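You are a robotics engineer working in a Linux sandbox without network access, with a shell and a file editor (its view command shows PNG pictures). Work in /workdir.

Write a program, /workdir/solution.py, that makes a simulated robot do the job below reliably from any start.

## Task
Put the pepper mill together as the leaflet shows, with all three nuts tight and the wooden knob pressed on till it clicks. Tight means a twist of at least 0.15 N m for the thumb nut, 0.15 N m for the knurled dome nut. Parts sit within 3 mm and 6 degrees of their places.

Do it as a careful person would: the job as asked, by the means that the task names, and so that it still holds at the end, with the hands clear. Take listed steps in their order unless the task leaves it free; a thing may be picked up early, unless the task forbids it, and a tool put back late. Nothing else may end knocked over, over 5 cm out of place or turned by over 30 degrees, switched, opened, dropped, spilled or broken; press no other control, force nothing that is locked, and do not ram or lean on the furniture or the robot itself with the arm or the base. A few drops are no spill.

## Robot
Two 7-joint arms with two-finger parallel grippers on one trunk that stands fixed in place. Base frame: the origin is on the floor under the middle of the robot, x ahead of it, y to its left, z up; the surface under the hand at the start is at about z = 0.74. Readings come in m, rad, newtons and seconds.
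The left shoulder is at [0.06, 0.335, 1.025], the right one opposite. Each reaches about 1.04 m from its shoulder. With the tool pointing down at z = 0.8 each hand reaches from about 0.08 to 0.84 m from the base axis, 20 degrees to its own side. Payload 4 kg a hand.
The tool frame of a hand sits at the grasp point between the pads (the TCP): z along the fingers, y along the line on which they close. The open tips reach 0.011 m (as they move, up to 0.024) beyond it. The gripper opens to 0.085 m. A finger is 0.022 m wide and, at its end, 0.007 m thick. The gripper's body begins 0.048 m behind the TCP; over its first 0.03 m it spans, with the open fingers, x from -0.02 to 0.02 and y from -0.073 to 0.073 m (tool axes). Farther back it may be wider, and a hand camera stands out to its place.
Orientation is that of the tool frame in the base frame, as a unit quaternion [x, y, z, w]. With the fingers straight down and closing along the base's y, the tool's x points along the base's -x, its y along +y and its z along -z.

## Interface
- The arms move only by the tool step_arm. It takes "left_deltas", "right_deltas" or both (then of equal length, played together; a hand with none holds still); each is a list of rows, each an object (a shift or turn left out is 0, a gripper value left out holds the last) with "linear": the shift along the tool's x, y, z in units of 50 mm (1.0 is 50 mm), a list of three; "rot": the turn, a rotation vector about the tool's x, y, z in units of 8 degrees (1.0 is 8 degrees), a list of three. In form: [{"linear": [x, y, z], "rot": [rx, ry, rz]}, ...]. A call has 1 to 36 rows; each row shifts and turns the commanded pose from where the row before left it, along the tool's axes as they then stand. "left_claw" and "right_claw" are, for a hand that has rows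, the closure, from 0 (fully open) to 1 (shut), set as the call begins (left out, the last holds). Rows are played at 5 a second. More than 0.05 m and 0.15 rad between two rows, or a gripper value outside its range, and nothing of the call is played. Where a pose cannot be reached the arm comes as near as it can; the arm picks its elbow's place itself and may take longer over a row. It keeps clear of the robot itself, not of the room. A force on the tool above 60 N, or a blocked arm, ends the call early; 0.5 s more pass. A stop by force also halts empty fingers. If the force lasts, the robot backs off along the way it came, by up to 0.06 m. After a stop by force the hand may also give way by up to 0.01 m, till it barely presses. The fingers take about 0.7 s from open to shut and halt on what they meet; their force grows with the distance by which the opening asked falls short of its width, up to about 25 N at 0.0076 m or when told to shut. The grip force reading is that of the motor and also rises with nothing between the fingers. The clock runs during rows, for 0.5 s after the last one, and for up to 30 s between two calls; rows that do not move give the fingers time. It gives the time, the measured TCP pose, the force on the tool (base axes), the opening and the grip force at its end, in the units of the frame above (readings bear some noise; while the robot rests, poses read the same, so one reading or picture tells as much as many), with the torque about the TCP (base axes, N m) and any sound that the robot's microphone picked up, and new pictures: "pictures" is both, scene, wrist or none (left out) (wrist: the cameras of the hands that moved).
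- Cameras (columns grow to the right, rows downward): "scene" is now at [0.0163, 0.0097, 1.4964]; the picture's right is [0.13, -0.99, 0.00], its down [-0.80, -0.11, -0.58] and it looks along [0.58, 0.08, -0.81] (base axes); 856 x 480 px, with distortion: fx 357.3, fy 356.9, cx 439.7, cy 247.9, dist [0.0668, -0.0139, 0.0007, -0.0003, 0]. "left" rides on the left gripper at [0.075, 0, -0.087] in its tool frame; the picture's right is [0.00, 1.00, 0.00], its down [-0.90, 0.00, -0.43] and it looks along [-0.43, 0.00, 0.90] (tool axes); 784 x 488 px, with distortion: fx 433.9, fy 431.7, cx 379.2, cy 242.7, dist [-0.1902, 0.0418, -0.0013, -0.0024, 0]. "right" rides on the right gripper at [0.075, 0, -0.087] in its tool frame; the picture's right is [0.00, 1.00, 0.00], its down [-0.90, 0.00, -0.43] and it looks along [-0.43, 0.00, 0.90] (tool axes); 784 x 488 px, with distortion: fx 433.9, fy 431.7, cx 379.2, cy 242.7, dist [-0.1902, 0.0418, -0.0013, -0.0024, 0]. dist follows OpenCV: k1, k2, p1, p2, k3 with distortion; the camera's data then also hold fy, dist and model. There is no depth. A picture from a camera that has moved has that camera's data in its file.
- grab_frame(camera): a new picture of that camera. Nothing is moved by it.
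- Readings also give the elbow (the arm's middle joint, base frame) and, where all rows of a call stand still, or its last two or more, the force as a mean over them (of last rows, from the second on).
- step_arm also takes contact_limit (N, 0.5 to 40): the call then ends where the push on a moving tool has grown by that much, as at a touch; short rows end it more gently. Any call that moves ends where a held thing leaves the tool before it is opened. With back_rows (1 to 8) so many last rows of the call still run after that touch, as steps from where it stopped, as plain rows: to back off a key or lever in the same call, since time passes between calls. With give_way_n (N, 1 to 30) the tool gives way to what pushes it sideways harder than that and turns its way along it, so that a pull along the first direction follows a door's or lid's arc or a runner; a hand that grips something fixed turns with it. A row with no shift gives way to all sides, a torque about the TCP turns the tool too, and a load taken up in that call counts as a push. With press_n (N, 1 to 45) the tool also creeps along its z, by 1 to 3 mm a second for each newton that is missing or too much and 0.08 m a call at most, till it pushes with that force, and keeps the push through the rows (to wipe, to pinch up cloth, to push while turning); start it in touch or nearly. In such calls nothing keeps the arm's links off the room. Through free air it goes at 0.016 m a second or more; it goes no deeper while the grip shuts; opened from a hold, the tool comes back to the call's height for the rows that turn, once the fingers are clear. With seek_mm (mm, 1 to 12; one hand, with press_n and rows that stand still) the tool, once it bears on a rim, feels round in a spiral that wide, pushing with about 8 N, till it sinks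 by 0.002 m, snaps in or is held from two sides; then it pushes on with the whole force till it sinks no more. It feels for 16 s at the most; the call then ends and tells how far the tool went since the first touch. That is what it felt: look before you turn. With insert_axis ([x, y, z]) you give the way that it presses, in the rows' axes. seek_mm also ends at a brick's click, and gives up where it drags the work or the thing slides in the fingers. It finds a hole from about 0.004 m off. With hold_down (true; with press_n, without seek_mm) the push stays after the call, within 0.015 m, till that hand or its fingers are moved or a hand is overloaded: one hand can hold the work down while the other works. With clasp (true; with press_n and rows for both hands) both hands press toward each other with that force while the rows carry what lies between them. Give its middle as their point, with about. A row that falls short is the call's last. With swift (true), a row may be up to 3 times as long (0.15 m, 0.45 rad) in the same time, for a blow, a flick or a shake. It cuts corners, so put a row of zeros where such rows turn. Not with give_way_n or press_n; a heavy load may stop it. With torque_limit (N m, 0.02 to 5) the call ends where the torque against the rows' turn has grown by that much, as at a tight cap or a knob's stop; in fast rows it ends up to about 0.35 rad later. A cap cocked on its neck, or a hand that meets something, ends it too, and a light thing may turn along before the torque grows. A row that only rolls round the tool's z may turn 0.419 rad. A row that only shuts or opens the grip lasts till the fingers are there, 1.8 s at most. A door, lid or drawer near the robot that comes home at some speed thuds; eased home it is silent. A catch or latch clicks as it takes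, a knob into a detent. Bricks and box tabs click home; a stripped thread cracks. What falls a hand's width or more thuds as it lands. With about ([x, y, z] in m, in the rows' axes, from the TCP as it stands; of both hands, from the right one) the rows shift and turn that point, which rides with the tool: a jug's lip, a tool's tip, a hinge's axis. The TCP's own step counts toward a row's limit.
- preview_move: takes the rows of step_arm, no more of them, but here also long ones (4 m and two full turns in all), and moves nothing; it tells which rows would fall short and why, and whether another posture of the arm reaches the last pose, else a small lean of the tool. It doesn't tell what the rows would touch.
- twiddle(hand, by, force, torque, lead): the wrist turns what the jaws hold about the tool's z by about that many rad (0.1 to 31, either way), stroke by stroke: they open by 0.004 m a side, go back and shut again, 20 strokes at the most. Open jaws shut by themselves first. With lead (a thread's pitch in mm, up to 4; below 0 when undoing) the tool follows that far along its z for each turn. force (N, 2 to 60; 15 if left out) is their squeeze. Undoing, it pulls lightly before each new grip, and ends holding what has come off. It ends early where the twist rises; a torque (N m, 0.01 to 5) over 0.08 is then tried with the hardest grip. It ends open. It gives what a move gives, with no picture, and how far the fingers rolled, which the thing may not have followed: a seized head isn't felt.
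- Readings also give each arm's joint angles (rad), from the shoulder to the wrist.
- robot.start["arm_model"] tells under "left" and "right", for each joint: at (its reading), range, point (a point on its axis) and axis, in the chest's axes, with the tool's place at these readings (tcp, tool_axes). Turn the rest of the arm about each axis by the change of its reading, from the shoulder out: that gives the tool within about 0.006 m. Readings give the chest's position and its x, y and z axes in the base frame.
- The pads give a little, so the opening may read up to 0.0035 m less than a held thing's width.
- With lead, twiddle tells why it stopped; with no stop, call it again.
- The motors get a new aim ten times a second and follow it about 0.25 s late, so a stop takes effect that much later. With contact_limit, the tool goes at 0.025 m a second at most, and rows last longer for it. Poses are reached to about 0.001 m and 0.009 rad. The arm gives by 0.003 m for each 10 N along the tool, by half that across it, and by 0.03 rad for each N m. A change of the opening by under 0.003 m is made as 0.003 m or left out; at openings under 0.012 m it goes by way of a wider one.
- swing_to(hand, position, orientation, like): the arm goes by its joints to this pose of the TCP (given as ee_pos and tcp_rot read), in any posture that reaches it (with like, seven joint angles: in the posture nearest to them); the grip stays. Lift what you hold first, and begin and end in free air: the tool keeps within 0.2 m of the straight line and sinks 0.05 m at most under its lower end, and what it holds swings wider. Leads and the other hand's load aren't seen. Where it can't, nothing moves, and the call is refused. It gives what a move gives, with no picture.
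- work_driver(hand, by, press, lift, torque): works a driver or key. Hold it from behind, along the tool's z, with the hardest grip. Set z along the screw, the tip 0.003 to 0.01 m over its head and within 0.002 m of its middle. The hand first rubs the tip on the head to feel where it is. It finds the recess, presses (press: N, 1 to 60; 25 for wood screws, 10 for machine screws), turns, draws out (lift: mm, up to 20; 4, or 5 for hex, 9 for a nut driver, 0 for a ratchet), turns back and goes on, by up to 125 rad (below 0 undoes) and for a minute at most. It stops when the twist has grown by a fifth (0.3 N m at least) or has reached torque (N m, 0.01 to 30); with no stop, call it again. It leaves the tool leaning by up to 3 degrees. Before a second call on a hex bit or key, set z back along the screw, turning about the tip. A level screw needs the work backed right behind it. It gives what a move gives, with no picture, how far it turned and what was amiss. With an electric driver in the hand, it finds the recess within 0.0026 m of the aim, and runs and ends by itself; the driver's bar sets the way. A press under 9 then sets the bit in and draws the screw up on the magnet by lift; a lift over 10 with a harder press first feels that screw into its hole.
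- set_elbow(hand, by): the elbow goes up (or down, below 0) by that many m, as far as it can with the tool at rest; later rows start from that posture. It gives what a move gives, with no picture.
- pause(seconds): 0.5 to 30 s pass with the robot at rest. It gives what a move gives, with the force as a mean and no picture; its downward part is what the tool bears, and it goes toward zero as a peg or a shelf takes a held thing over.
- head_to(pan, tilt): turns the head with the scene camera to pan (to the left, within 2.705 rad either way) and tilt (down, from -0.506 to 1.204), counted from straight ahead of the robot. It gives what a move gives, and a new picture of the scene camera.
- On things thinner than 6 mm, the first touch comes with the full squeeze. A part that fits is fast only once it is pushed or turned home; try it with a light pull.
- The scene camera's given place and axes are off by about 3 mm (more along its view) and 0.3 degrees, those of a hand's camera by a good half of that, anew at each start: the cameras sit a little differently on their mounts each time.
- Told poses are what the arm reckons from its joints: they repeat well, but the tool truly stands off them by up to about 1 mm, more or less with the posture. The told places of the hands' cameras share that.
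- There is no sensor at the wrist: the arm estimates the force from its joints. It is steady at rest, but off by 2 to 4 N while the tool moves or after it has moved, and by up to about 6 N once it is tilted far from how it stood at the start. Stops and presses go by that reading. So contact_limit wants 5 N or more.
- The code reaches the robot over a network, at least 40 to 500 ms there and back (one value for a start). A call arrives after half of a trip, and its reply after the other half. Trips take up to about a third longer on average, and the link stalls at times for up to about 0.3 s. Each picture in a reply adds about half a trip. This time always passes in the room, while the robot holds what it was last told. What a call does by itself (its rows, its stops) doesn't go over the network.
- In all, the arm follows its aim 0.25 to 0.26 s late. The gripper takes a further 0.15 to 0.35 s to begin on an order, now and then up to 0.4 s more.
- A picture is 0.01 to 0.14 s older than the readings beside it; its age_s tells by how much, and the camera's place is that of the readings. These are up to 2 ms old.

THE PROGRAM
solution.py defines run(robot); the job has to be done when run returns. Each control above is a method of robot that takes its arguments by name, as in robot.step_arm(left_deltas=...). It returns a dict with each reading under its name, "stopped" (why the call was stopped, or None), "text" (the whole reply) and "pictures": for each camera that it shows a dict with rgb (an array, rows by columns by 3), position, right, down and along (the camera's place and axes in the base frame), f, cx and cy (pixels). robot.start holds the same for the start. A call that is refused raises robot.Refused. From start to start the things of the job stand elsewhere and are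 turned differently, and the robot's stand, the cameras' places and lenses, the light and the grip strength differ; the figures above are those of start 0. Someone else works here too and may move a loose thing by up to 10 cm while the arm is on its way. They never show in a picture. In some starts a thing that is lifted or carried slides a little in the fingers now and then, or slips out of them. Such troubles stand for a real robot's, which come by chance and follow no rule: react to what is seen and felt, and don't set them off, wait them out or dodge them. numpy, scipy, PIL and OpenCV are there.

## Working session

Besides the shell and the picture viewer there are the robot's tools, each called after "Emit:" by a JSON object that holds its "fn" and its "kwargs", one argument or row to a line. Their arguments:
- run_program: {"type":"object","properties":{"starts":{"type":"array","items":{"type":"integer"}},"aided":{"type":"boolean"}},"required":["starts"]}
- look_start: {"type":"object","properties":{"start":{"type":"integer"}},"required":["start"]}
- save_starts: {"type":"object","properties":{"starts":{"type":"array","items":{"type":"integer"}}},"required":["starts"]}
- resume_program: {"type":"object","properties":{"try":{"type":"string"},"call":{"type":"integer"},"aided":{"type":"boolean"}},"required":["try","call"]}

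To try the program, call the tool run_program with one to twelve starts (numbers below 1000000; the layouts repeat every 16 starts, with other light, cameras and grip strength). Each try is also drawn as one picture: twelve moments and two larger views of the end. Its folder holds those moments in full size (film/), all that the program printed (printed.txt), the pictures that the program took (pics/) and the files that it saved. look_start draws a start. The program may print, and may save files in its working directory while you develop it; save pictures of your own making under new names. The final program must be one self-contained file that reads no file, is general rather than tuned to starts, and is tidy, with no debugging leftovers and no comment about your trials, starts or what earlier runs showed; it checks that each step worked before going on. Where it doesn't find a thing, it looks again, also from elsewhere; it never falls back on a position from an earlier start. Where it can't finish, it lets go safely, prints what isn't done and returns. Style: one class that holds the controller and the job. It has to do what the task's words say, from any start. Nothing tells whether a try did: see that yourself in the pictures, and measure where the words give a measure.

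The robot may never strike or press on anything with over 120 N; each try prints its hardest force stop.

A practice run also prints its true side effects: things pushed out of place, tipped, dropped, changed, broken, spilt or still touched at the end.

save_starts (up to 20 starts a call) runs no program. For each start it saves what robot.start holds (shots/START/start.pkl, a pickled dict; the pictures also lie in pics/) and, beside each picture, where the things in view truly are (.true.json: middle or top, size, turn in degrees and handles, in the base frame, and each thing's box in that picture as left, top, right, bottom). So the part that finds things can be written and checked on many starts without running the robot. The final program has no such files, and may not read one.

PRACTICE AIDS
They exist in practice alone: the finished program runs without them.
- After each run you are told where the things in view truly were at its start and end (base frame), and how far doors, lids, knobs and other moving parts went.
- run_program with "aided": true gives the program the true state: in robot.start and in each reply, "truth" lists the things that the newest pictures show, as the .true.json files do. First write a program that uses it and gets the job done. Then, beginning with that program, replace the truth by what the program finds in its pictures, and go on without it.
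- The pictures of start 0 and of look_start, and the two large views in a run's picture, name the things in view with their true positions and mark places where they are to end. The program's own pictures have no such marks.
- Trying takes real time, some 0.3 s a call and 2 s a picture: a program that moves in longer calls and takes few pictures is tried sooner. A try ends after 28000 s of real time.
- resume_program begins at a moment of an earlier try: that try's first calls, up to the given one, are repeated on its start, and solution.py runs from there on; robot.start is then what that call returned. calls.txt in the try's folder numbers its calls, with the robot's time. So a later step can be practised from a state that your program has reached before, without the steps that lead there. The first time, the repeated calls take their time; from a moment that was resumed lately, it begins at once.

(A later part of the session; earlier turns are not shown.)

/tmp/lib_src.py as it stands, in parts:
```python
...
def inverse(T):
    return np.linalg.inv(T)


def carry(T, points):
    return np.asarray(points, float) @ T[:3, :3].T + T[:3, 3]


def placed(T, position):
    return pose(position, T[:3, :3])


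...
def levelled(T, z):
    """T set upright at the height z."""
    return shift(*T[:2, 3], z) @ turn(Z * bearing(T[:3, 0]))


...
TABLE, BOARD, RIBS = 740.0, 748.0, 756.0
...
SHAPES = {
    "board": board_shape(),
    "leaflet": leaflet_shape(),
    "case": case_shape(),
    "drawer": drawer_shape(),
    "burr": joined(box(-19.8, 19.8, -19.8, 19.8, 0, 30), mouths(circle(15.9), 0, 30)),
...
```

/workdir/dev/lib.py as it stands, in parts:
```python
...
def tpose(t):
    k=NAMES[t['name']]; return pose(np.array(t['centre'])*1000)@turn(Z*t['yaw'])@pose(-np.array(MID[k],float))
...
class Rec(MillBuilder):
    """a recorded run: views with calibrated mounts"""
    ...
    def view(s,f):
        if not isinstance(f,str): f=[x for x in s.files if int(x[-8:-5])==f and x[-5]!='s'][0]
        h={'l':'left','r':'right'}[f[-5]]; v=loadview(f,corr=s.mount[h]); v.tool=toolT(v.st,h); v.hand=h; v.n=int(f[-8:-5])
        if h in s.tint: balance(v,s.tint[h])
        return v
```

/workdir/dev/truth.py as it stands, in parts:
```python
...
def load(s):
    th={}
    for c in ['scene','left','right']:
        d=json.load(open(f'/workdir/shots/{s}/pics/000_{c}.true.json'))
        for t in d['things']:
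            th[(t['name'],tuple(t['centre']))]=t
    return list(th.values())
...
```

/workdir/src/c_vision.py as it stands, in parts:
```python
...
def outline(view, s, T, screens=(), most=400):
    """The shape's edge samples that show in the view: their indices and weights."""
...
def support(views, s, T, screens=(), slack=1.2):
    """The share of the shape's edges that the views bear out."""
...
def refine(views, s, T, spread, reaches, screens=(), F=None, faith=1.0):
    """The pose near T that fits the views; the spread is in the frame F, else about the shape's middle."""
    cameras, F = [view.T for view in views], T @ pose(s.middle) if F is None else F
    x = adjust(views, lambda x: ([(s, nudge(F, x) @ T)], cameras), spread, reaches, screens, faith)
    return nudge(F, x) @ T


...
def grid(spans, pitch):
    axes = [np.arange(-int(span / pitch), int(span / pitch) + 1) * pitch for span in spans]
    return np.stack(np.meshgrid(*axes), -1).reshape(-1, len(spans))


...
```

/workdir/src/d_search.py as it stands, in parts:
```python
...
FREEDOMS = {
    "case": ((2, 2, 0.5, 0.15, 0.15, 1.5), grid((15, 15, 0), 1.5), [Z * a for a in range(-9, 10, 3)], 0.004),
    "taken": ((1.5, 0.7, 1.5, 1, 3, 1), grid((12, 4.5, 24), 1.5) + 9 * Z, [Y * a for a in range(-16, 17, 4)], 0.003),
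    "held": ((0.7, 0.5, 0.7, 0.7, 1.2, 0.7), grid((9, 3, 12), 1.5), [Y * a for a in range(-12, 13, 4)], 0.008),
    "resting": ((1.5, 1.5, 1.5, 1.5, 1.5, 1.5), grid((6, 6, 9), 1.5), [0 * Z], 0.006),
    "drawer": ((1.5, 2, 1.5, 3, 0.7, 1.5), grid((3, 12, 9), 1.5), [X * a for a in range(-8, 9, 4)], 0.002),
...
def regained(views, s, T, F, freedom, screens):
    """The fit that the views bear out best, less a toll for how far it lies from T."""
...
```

```bash
cd /workdir; cat > /tmp/t.py <<'E'
from gv import *
import lib
np.set_printoptions(precision=1)
lib.FAITH=0.3
FREEDOMS['far']=((2,2,2,.25,.25,1.5),*FREEDOMS['case'][1:])
FREEDOMS['own']=((1,1,1,.15,.15,.3),grid((6,6,1.5),1.5),[0*Z],0.004)
for run,ns in (('012_start1',(35,38,43,56,59,64,80,137,166)),('012_start12',(35,38,43)),('012_start14',(35,38,43)),('012_start0',(35,38,43,48)),('012_start5',(55,60,65))):
  R=Rec(run)
  for n in ns:
    try: g=pickle.load(open(f'{R.d}/g{n:03d}.pkl','rb'))
    except: continue
    vs=[R.view(m) for m in g['ns']]; s=SHAPES['case']; D=[(SHAPES['drawer'],g['poses'][-1])]
    tc=[t for t in vs[1].truth if t['name']=='pepper mill case'][0]; C=levelled(tpose(tc),TABLE); P=g['before'][0][0]
    W=regained(vs[1:],s,P,P,'far',D); S=levelled(W,TABLE); O=regained(vs[:1],s,S,S,'own',D)
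    Ot=refine(vs[:1],s,placed(S,C[:3,3]),(1,1,1,.15,.15,.3),(3,2,1.5),D,faith=.3)
    e=lambda T:carry(inverse(C),carry(T,(0,0,40)))-(0,0,40)
    print(run[9:],n,'prior',e(P),'watch',e(W),f'{support(vs[1:],s,W,D):.2f}','own',e(O),f'{support(vs[:1],s,O,D):.2f}','from truth',e(Ot),f'{support(vs[:1],s,Ot,D):.2f}',len(outline(vs[0],s,O,D)[0]))
E
dev/py /tmp/t.py
```

```text
1 35 prior [ 0.3 -0.1  0. ] watch [ 3.6  2.6 -1.2] 0.74 own [ 2.1  1.  -0.5] 0.58 from truth [0.1 0.1 0.1] 0.27 117
1 38 prior [4.8 1.8 0. ] watch [ 3.2  2.7 -1.5] 0.74 own [ 0.2  2.6 -0. ] 0.30 from truth [0.1 0.2 0.2] 0.40 101
1 43 prior [ 3.9 -3.7  0. ] watch [ 3.3  2.3 -1.5] 0.72 own [ 2.7 -1.9  1.5] 0.55 from truth [0.1 0.1 0.1] 0.48 105
1 56 prior [1.2 2.7 0. ] watch [ 2.   2.9 -1.6] 0.79 own [ 1.8 -0.5 -1.6] 0.49 from truth [-0.1  0.1  0.1] 0.25 115
1 59 prior [2.5 1.8 0. ] watch [ 2.1  2.8 -1.5] 0.80 own [ 3.9 -1.5  1.4] 0.44 from truth [0.1 0.2 0.2] 0.36 106
1 64 prior [ 0.7 -4.2  0. ] watch [ 1.8  2.7 -1.2] 0.80 own [ 3.5 -1.4  1.6] 0.44 from truth [-0.1  0.3  0.2] 0.50 106
1 80 prior [ 1.3 -0.1  0. ] watch [ 1.8  2.5 -1.4] 0.75 own [ 3.2 -1.8  1.6] 0.44 from truth [0.6 0.4 0.1] 0.57 99
1 137 prior [-0.5  2.1  0. ] watch [ 1.2  2.8 -1.2] 0.74 own [1.2 3.  0.2] 0.56 from truth [ 0.6 -0.4 -0.5] 0.40 123
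1 166 prior [1.  2.4 0. ] watch [ 2.   2.5 -1. ] 0.74 own [ 1.8  0.7 -0.1] 0.63 from truth [-0.1  0.3  0.2] 0.43 117
12 35 prior [ 0.1 -1.5  0. ] watch [-0.4 -2.6 -0.7] 0.68 own [-0.9 -2.6  0.4] 0.38 from truth [-0.3  0.1 -0.3] 0.57 61
12 38 prior [-0.3 -1.   0. ] watch [-0.1 -2.8 -0.6] 0.68 own [-1.6 -2.5  1.8] 0.39 from truth [ 0.1 -0.2  0.3] 0.44 74
12 43 prior [ 3.7 -6.3  0. ] watch [-0.1 -3.1 -0.5] 0.67 own [-0.1 -3.1 -0.2] 0.29 from truth [-0.3  0.4 -0.1] 0.54 94
14 35 prior [ 0.3 -1.   0. ] watch [ 1.5  0.5 -0.7] 0.77 own [ 1.2 -2.6  1.6] 0.40 from truth [-0.1 -0.3 -0.3] 0.43 120
14 38 prior [1.5 1.6 0. ] watch [ 1.4  0.5 -0.7] 0.78 own [-0.4  0.5  0.2] 0.34 from truth [ 0.1 -0.3 -0.4] 0.62 62
14 43 prior [ 2.7 -6.6  0. ] watch [ 2.9 -0.5 -0.3] 0.78 own [ 1.2 -1.8  0.2] 0.61 from truth [0.  0.3 0.4] 0.38 89
0 35 prior [ 0.7 -1.3  0. ] watch [-0.9 -1.1  0.5] 0.72 own [ 0.5 -1.1 -0.1] 0.53 from truth [ 0.1 -0.2 -0.4] 0.55 98
0 38 prior [ 0.1 -0.7  0. ] watch [-1.2 -0.9  0.3] 0.74 own [-1.4 -1.   0.3] 0.55 from truth [ 0.2 -0.6 -0.1] 0.64 98
0 43 prior [ 0.3 -1.2  0. ] watch [-0.7 -1.3  0.6] 0.72 own [-0.6 -1.   0.5] 0.43 from truth [ 0.  -0.2  0. ] 0.58 111
0 48 prior [-0.  -0.8  0. ] watch [-0.8 -1.2  0.5] 0.69 own [-1.   1.4 -1.6] 0.33 from truth [ 0.2 -0.4 -0.5] 0.57 162
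5 55 prior [ 1.4 -1.4  0. ] watch [ 0.7 -2.3 -0.7] 0.77 own [ 2.6 -3.3  0.1] 0.47 from truth [-0.2 -0.   0.3] 0.44 54
5 60 prior [ 1.4 -1.   0. ] watch [ 0.8 -2.5 -0.6] 0.76 own [ 1.3 -2.  -0.1] 0.60 from truth [-0.4 -0.1  0.5] 0.31 92
5 65 prior [ 1.4 -1.3  0. ] watch [ 0.9 -2.5 -0.6] 0.75 own [ 1.8 -1.8 -0.1] 0.57 from truth [-0.   0.4  0.3] 0.29 137
```

```bash
cd /workdir; sed -n '/^def shape/,/^def blocked/p' src/a_geometry.py | head -150
```

```text
def shape(edges=(), skin=(), bands=(), hulls=()):
    """Edge samples (place, direction, both faces' normals), skin samples (place, normal)
    and what blocks the sight: bands of revolution and convex hulls."""
    def stack(rows, *size):
        return np.concatenate([np.zeros((0, *size))] + [np.reshape(r, (-1, *size)) for r in rows])
    edges, skin = stack(edges, 4, 3), stack(skin, 2, 3)
    points = np.concatenate([edges[:, 0], skin[:, 0]])
    return SimpleNamespace(edges=edges, skin=skin, bands=stack(bands, 6), hulls=stack(hulls, 6, 4),
                           middle=(points.min(0) + points.max(0)) / 2)


def joined(*shapes):
    return shape(*([getattr(s, key) for s in shapes] for key in ("edges", "skin", "bands", "hulls")))


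def posed(s, T):
    """The shape in another frame; one with bands may only be shifted and turned about z."""
    R, p = T[:3, :3], T[:3, 3]
    edges, skin, hulls = s.edges @ R.T, s.skin @ R.T, s.hulls.copy()
    edges[:, 0] += p
    skin[:, 0] += p
    hulls[..., :3] = s.hulls[..., :3] @ R.T
    hulls[..., 3] += hulls[..., :3] @ p
    bands = s.bands + [0, 0, 0, p[2], 0, p[2]]
    bands[:, :2] = s.bands[:, :2] @ R[:2, :2].T + p[:2]
    return shape([edges], [skin], [bands], [hulls])


def bundle(*columns):
    return np.stack(np.broadcast_arrays(*columns), -2)


def steps(length, pitch):
    count = max(1, int(round(length / pitch)))
    return ((np.arange(count) + 0.5) / count)[:, None]


def spokes(count):
    a = 2 * np.pi * steps(count, 1)[:, 0]
    radial = np.stack([np.cos(a), np.sin(a), 0 * a], -1)
    return radial, np.cross(Z, radial)


def line(a, b, first, second, pitch=2.0):
    a, b = np.array(a, float), np.array(b, float)
    return bundle(a + steps(norm(b - a), pitch) * (b - a), unit(b - a), first, second)


def lathe(section, pitch=1.5):
    """A body of revolution about z from its closed counter-clockwise (r, z) section."""
    ends = np.array(section, float)
    runs = np.roll(ends, -1, 0) - ends
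    normals = unit(runs[:, ::-1] * [1, -1])
    edges, skin, bands = [], [], []
    for i, ((r, z), (dr, dz), (nr, nz)) in enumerate(zip(ends, runs, normals)):
        if r == 0 and dr == 0:
            continue
        bands.append([0, 0, r, z, r + dr, z + (dz or 0.02)])
        if r > 0:
            out, along = spokes(max(12, round(2 * np.pi * r / pitch)))
            before = normals[i - 1]
            edges.append(bundle(r * out + z * Z, along, nr * out + nz * Z, before[0] * out + before[1] * Z))
        out, along = spokes(36)
        for t in steps(np.hypot(dr, dz), pitch)[:, 0]:
            if dz:
                faces = [nr * unit(out + side * np.tan(np.pi / 36) * along) + nz * Z for side in (1, -1)]
                edges.append(bundle((r + t * dr) * out + (z + t * dz) * Z, unit(dr * out + dz * Z), *faces))
            ring, _ = spokes(max(4, round(2 * np.pi * (r + t * dr) / pitch)))
            skin.append(bundle((r + t * dr) * ring + (z + t * dz) * Z, nr * ring + nz * Z))
    return shape(edges, skin, bands)


def rod(radius, z0, z1):
    return lathe([(0, z0), (radius, z0), (radius, z1), (0, z1)])


def tube(inner, outer, z0, z1):
    return lathe([(inner, z0), (outer, z0), (outer, z1), (inner, z1)])


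def block(x0, x1, y0, y1, z0, z1, pitch=2.5):
    """A box that hides things and has a skin, but no edges."""
    low, high = np.array([x0, y0, z0], float), np.array([x1, y1, z1], float)
    skin = []
    for k in range(3):
        for level, sign in ((low[k], -1), (high[k], 1)):
            spans = [[level] if j == k else np.linspace(low[j], high[j], 2 + int((high[j] - low[j]) / pitch))
                     for j in range(3)]
            skin.append(bundle(np.stack(np.meshgrid(*spans), -1).reshape(-1, 3), sign * np.eye(3)[k]))
    planes = np.c_[np.r_[np.eye(3), -np.eye(3)], np.r_[high, -low]]
    return shape(skin=skin, hulls=[planes])


def frame(corners, z0, z1, pitch=2.0):
    """The edges of an upright prism with counter-clockwise corners."""
    corners = np.c_[np.array(corners, float), np.zeros(len(corners))]
    nexts = np.roll(corners, -1, 0)
    out = unit(np.cross(nexts - corners, Z))
    edges = []
    for i, (a, b) in enumerate(zip(corners, nexts)):
        edges += [line(a + z1 * Z, b + z1 * Z, Z, out[i], pitch), line(a + z0 * Z, b + z0 * Z, -Z, out[i], pitch),
                  line(a + z0 * Z, a + z1 * Z, out[i - 1], out[i], pitch)]
    return shape(edges)


def rectangle(x0, x1, y0, y1):
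    return [(x0, y0), (x1, y0), (x1, y1), (x0, y1)]


def box(x0, x1, y0, y1, z0, z1, pitch=2.0):
    return joined(block(x0, x1, y0, y1, z0, z1), frame(rectangle(x0, x1, y0, y1), z0, z1, pitch))


def mark(corners, normal, pitch=2.0):
    """A closed line on a face: the mouth of a hole or the border of a label."""
    corners = np.array(corners, float)
    return shape([line(a, b, normal, unit(normal + 2 * unit(np.cross(normal, b - a))), pitch)
                  for a, b in zip(corners, np.roll(corners, -1, 0))])


def mouths(corners, z0, z1, pitch=1.5):
    """Both ends of a hole through a plate."""
    return joined(*(mark([(x, y, z) for x, y in corners], normal, pitch) for z, normal in ((z0, -Z), (z1, Z))))


def circle(radius, x=0.0):
    count = max(12, round(4 * radius))
    return spokes(count)[0][:, :2] * radius / np.cos(np.pi / count) + (x, 0)


def blocked(s, points, eye):
```

```bash
cd /workdir; ls; ls src dev; wc -l src/*.py; cat src/d_search.py
```

```text
dev
pics
runs
shots
solution.py
src
start0
dev:
base.py
build.sh
bundle.py
collect.py
crops.py
ct.py
explore.py
fake.py
fit0.py
fit1.py
gv.py
ht.py
lg.py
lib.py
meas.py
mont.py
mount.py
pad0.py
pad1.py
py
rec.py
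recal.py
rg.py
seq.py
sets.py
stack.py
sub.py
t1.py
t2.py
t_search.py
trace.py
truth.py
tune.py

src:
a_geometry.py
b_parts.py
c_vision.py
d_search.py
e_plan.py
k_control.py
l_find.py
m_job.py
z_run.py
   258 src/a_geometry.py
   211 src/b_parts.py
   210 src/c_vision.py
   303 src/d_search.py
   180 src/e_plan.py
   214 src/k_control.py
   276 src/l_find.py
   406 src/m_job.py
     2 src/z_run.py
  2060 total
# ---------------------------------------------------------------- finding things

CELL, STOREY = 2.5, 4.0
WIDE = (8, 6, 4, 2.5, 1.5, 1.5)
FROM_ABOVE = SimpleNamespace(T=shift(z=3000) @ turn(X * 180), focal=np.ones(2), centre=np.full(2, 10.0),
                             size=np.full(2, 21), dist=np.zeros(5), screens=[])


def table_tones(view):
    """The colours of the picture where it shows the height of the table top, sorted from grey to yellow."""
    points = np.c_[grid((350, 600), 12) + (600, 50), np.full(59 * 101, TABLE)]
    points = points[in_sight(view, points)]
    if len(points) < 20:
        return view.tone[::8, ::8].reshape(-1, 4)
    tones = sample(view.tone, project(view, points)[None] / 2)[0]
    return tones[tones[:, 1].argsort()]


def balance(view, tint):
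    """Makes the view's colours relative to the table top, whose hue in this camera is the tint."""
    tones = table_tones(view)
    whiteness = np.clip((tint[1] - tones[:, 1]) / 0.25, 0, 1)
    view.tone = view.tone - np.float32([*tint, np.percentile(tones[:, 2] - 0.32 * whiteness, 60), 0])


def likeness(tones, kind):
    mean, spread = np.float32(PAINTS[PAINT_OF[kind]])
    colour = np.exp(-0.5 * (((tones[..., :3] - mean) / spread) ** 2).sum(-1))
    if kind == "dome":
        return colour * np.clip(tones[..., 3] / 0.4, 0.3, 1) ** 2
    return 0.3 + 0.7 * colour if kind == "drawer" else colour


def facing(view, s, T, screens=(), most=120):
    """Points of the shape's skin that face the camera and show in the view."""
    eye = carry(inverse(T), view.T[:3, 3])
    skin = s.skin[(unit(eye - s.skin[:, 0]) * s.skin[:, 1]).sum(1) > 0.45]
    skin = skin[np.linspace(0, len(skin) - 1, min(len(skin), most)).astype(int)]
    points = carry(T, skin[:, 0] + 0.4 * skin[:, 1])
    return points[in_sight(view, points, [(s, T), *screens])]


def paint(views, kind, s, T, screens=()):
    """How well the colours where the shape would show agree with those of a kind."""
    matches = []
    for view in views:
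        points = facing(view, s, T, screens)
        if len(points):
            matches.append(likeness(sample(view.tone, project(view, points)[None] / 2)[0], kind))
    return float(np.concatenate(matches).mean()) if matches else 0.0


def merit(views, kind, T, screens=()):
    """How sure it is that a thing of this kind lies at T."""
    s = SHAPES[kind]
    score = support(views, s, T, screens) * min(1.0, 1.5 * paint(views, kind, s, T, screens)) ** 0.7
    if kind == "drawer":
        score *= 0.6 + 0.4 * min(1.0, 2.5 * paint(views, "nut", block(-4, 4, -18.2, -12, 13, 23.2), T, [(s, T)]))
    return score


@lru_cache(maxsize=None)
def stances(kind):
    """The ways a thing may rest on level ground: its pose, and its outline and skin as seen from above.

    The outline is given in cells, heights and directions, the skin in cells and heights.
    """
    s, found = SHAPES[kind], []
    for tilt in TILTS.get(kind, ANY_TILT):
        T = turn(Y * tilt) @ pose(-s.middle)
        points = carry(T, s.skin[:, 0])
        T = moved(T, -Z * points[:, 2].min())
        index, weights = outline(FROM_ABOVE, s, T)
        weights *= carry(T, s.edges[index, 0])[:, 2] < 140
        even = (np.arange(48) + 0.5) / 48
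        edges = s.edges[index[np.searchsorted(np.cumsum(weights), even * weights.sum())]]
        skin = facing(FROM_ABOVE, s, T, most=400)
        skin = skin[skin[:, 2] < 140]
        skin = skin[(even[1::3] * len(skin)).astype(int)]
        first, span = YAWS.get(kind, (0, 360 if tilt % 180 else PERIOD.get(kind, 0)))
        count = max(1, round(np.radians(span) * np.hypot(*points.T[:2]).max() / (2 * CELL)))
        for yaw in first + np.arange(count) * span / count:
            R = turn(Z * yaw)
            runs = edges[:, 1] @ (R @ T)[:3, :3].T
            ways = np.round(np.arctan2(runs[:, 1], runs[:, 0]) * 8 / np.pi) % 8
            scale = (CELL, CELL, STOREY)
            found.append(SimpleNamespace(
                T=R @ T, group=(tilt, yaw // 90 if kind in PERIOD else 0), skin=np.round(carry(R, skin) / scale).astype(int),
                edges=np.round(np.c_[carry(R @ T, edges[:, 0]) / scale, ways]).astype(int)))
    return found


def level_edges(view, distance):
    """For each pixel: how clear a level edge of each bearing shows, and how much the pixel counts."""
    maps = edge_maps(view, int(np.clip(round(2.0 * view.focal[0] / distance), 2, 5)))[:, 1:-1, 1:-1]
    columns, rows = view.size // 8
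    pixels = np.stack(np.meshgrid(np.arange(columns), np.arange(rows)), -1).reshape(-1, 2) * 8.0 + 3.5
    points = on_level(view, pixels, TABLE + 10)
    here, size = project(view, points), tuple(view.size)
    turned = []
    for a in np.arange(8) * 22.5:
        run = project(view, points + heading(a)) - here
        ways = np.round(np.arctan2(run[:, 1], run[:, 0]) * 8 / np.pi + 4).astype(int) % 8
        ways = cv2.resize(ways.astype(np.uint8).reshape(rows, columns), size, interpolation=cv2.INTER_NEAREST)
        turned.append(np.take_along_axis(maps, ways[None], 0)[0])
    rays = view.T[:3, 3] - points
    worth = in_sight(view, points) * unit(rays)[:, 2] ** 2 * view.focal[0] / np.linalg.norm(rays, axis=1)
    worth = cv2.erode(np.float32(worth).reshape(rows, columns), np.ones((3, 3)))
    return np.stack(turned[:4], -1), np.stack(turned[4:], -1), cv2.resize(worth, size)


def evidence(views, centre, spans):
    """A grid of cells round the centre, and a function that tells for one storey above the table
    what the views agree on there: edges of each bearing, and the colour."""
    xs, ys = (c + np.arange(-round(span / CELL), round(span / CELL) + 1) * CELL for c, span in zip(centre, spans))
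    sources = [(view, *level_edges(view, view.T[2, 3] - TABLE)) for view in views]

    @lru_cache(maxsize=None)
    def storey(k):
        points = np.stack(np.broadcast_arrays(xs[:, None], ys, TABLE + STOREY * k), -1).astype(np.float32)
        edges, tones = (np.zeros((len(xs), len(ys), depth), np.float32) for depth in (8, 4))
        total = np.full((len(xs), len(ys), 1), 1e-3, np.float32)
        for view, first, second, worth in sources:
            pixels = project(view, points)
            inside = ((pixels > 0) & (pixels < view.size - 1)).all(-1)
            weight = (sample(worth, pixels) * inside)[..., None]
            edges += weight * np.concatenate([sample(first, pixels), sample(second, pixels)], -1)
            tones += weight * sample(view.tone, pixels / 2)
            total += weight
        return np.moveaxis(edges / (total + 0.15), -1, 0).astype(np.uint8, order="C"), tones / total

    return SimpleNamespace(xs=xs, ys=ys, storey=storey, views=views)


def added(layers, shifts):
    """The sum of maps, each read at an offset in cells."""
    total = np.zeros(layers[0].shape, np.uint16)
    rows, columns = total.shape
    for layer, (i, j) in zip(layers, shifts):
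        if abs(i) < rows and abs(j) < columns:
            total[max(0, -i):rows - max(0, i), max(0, -j):columns - max(0, j)] += \
                layer[max(0, i):rows + min(0, i), max(0, j):columns + min(0, j)]
    return total


def proposals(field, kind, floors, places, keep):
    """Likely poses of a thing in the field: the best few stances at each of the best places."""
    colour = lru_cache(maxsize=None)(lambda k: (255 * likeness(field.storey(k)[1], kind)).astype(np.uint8))
    best = {}
    for floor in floors:
        base = round((floor - TABLE) / STOREY)
        for stance in stances(kind):
            edges = added([field.storey(base + k)[0][way] for _, _, k, way in stance.edges], stance.edges[:, :2])
            skin = added([colour(base + k) for k in stance.skin[:, 2]], stance.skin[:, :2])
            score = edges * np.sqrt(skin, dtype=np.float32)
            top, which, poses = best.setdefault(stance.group, (0 * score, np.zeros(score.shape, np.int16), []))
            which[score > top] = len(poses)
            np.maximum(top, score, out=top)
            poses.append(moved(stance.T, Z * floor))
    overall = np.max([top for top, _, _ in best.values()], 0)
    apart = max(6, int(np.ptp(SHAPES[kind].skin[:, 0, :2], axis=0).min() * 0.6 / CELL))
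    for _ in range(places):
        i, j = np.unravel_index(overall.argmax(), overall.shape)
        overall[max(0, i - apart):i + apart + 1, max(0, j - apart):j + apart + 1] = 0
        near, choices = (slice(max(0, i - 4), i + 5), slice(max(0, j - 4), j + 5)), []
        for (tilt, _), (top, which, poses) in best.items():
            a, b = np.unravel_index(top[near].argmax(), top[near].shape)
            spot = (field.xs[near[0]][a], field.ys[near[1]][b], 0)
            choices.append((top[near][a, b] * (1.15 if tilt == 0 else 1), moved(poses[which[near][a, b]], spot)))
        yield [T for _, T in sorted(choices, key=lambda choice: -choice[0])[:keep]]


def settled(views, kind, T, screens=()):
    """The pose near T that fits the views best, and its merit."""
    s = SHAPES[kind]
    sharpness = [len(facing(view, s, T, screens, 30)) * view.focal[0] / norm(view.T[:3, 3] - T[:3, 3])
                 for view in views]
    views = [views[k] for k in np.argsort(sharpness)[::-1][:4] if sharpness[k] > 0.2 * max(sharpness)]
    spin = 8 if kind in PERIOD or kind == "dome" else 0.01
    trials = []
    for start in [T, T @ turn(Z * 22.5)] if kind == "dome" else [T]:
        if abs(T[2, 2]) > 0.999:
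            P = refine(views, s, start, (5, 5, 2, 0.05, 0.05, spin), WIDE, screens)
            trials.append((merit(views, kind, P, screens), P))
        if kind not in YAWS and kind != "board":
            P = refine(views, s, start, (5, 5, 4, 12, 12, spin), WIDE, screens)
            trials.append((0.9 * merit(views, kind, P, screens), P))
    return max(trials, key=lambda trial: trial[0])


def search(field, kind, places, keep):
    """Where a thing of this kind may lie: (merit, pose) pairs, the best first."""
    found = [max((settled(field.views, kind, T) for T in poses), key=lambda entry: entry[0])
             for poses in proposals(field, kind, FLOORS.get(kind, (TABLE, BOARD)), places, keep)]
    return sorted(found, key=lambda entry: -entry[0])


def upright_shaft(views, T):
    """The shaft where it stands in its holder near T: its merit and pose."""
    s, offsets = SHAPES["shaft"], grid((16, 16, 0), 1.0)
    T = moved(T, offsets[sweep(views, joined(s, SHAPES["holder"]), T, offsets, 2).argmax()])
    screens = [(SHAPES["holder"], T)]
    T = refine(views, s, T, (2, 2, 1, 1.5, 1.5, 0.01), (3, 2, 1.5), screens)
    return merit(views, "shaft", T, screens), T


def overlap(first, A, second, B):
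    """Whether a good part of either thing lies within the other's bounds."""
    if {first, second} in ({"rib", "bridge"}, {"rib", "crank"}, {"holder", "shaft"}):
        return False
    for s, t, T in ((SHAPES[first], SHAPES[second], inverse(B) @ A), (SHAPES[second], SHAPES[first], inverse(A) @ B)):
        inside = abs(carry(T, s.skin[::7, 0]) - t.middle) < np.ptp(t.skin[:, 0], axis=0) / 2 + 1
        if inside.all(1).mean() > 0.12:
            return True
    return False


def clutter(field, known):
    """Points over the large coloured things in the field that are none of the known ones."""
    strange = np.uint8(abs(field.storey(6)[1][..., 0]) > 0.25)
    count, labels = cv2.connectedComponents(cv2.morphologyEx(strange, cv2.MORPH_OPEN, np.ones((15, 15))))
    found = [np.zeros((0, 3))]
    for label in range(1, count):
        i, j = np.nonzero(labels == label)
        points = np.c_[field.xs[i], field.ys[j], np.full(len(i), TABLE + 50)]
        if all(norm(points.mean(0)[:2] - carry(T, SHAPES[kind].middle)[:2]) > 60 for kind, T in known):
            found.append(points)
    return np.concatenate(found)


# ---------------------------------------------------------------- gauging the mill

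# How things may have moved: the likely spread of their shift and turn, and the widest shifts and turns to try.
FREEDOMS = {
    "case": ((2, 2, 0.5, 0.15, 0.15, 1.5), grid((15, 15, 0), 1.5), [Z * a for a in range(-9, 10, 3)], 0.004),
    "taken": ((1.5, 0.7, 1.5, 1, 3, 1), grid((12, 4.5, 24), 1.5) + 9 * Z, [Y * a for a in range(-16, 17, 4)], 0.003),
    "held": ((0.7, 0.5, 0.7, 0.7, 1.2, 0.7), grid((9, 3, 12), 1.5), [Y * a for a in range(-12, 13, 4)], 0.008),
    "resting": ((1.5, 1.5, 1.5, 1.5, 1.5, 1.5), grid((6, 6, 9), 1.5), [0 * Z], 0.006),
    "drawer": ((1.5, 2, 1.5, 3, 0.7, 1.5), grid((3, 12, 9), 1.5), [X * a for a in range(-8, 9, 4)], 0.002),
    "shaft": ((0.3, 0.3, 0.5, 1.2, 1.2, 0.05), [0 * Z], grid((5, 5, 0), 1.6), 0.01),
    "crank": ((0.8, 0.8, 0.8, 1.5, 3, 3), [0 * Z], grid((0, 9, 21), 3), 0.003),
}
FAITH = 0.1


def regained(views, s, T, F, freedom, screens):
    """The fit that the views bear out best, less a toll for how far it lies from T."""
    spread, offsets, turns, toll = FREEDOMS[freedom]
    offsets, trials = offsets @ F[:3, :3].T, []
    for vector in turns:
        P = about(F, turn(vector)) @ T
        scores = sweep(views, s, P, offsets, 2, screens, 150) - toll * (np.linalg.norm(offsets, axis=1) + norm(vector))
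        for _ in range(min(2, len(offsets))):
            trials.append((scores.max(), moved(P, offsets[scores.argmax()])))
            scores[np.linalg.norm(offsets - offsets[scores.argmax()], axis=1) < 2.5] = -1

    def worth(P):
        change = inverse(F) @ P @ inverse(T) @ F
        return support(views, s, P, screens) - toll * (norm(change[:3, 3]) + norm(turn_vector(change)))

    starts = [T, *(P for _, P in sorted(trials, key=lambda trial: -trial[0])[:4])]
    return max((refine(views, s, P, spread, (3, 2, 1.5), screens, F, FAITH) for P in starts), key=worth)


def gauged(views, things):
    """Fits the mill and the parts on and over it to two views; returns their poses and supports.

    Each thing is a shape, its pose, a frame relative to that pose, and its freedom in that frame.
    The mill comes first, and all but what is held ride on it. The second camera may be a little off.
    """
    shapes, poses, frames, freedoms = map(list, zip(*things))
    rides = [k > 0 and freedom not in ("taken", "held") for k, freedom in enumerate(freedoms)]

    def others(k):
        return [(s, T) for j, (s, T) in enumerate(zip(shapes, poses)) if j != k]

    def regain(k):
        T = regained(views, shapes[k], poses[k], poses[k] @ frames[k], freedoms[k], others(k))
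        change = T @ inverse(poses[k])
        poses[:] = [change @ P if j == k or k == 0 and rides[j] else P for j, P in enumerate(poses)]

    def moved_by(x):
        moves = [nudge(T @ F, x[6 + 6 * k:]) if len(x) > 6 + 6 * k else np.eye(4)
                 for k, (T, F) in enumerate(zip(poses, frames))]
        now = [(moves[0] @ move if riding else move) @ T for move, riding, T in zip(moves, rides, poses)]
        return now, [views[0].T, nudge(poses[0] @ shift(z=110), x) @ views[1].T]

    def fit_together(count, camera_spread, reaches):
        def layout(x):
            now, cameras = moved_by(x)
            return list(zip(shapes, now))[:count], cameras
        spread = np.concatenate([camera_spread, *(FREEDOMS[freedom][0] for freedom in freedoms[:count])])
        x = adjust(views, layout, spread, reaches, list(zip(shapes, poses))[count:], FAITH)
        poses[:], (_, views[1].T) = moved_by(x)

    regain(0)
    fit_together(1, (0.8, 0.8, 0.8, 0.2, 0.2, 0.2), (4, 3, 2))
    for k in range(1, len(things)):
        regain(k)
    fit_together(len(things), (0.6, 0.6, 0.6, 0.15, 0.15, 0.15), (3, 2, 1.5))
    return poses, [support(views, s, T, others(k)) for k, (s, T) in enumerate(zip(shapes, poses))]
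```

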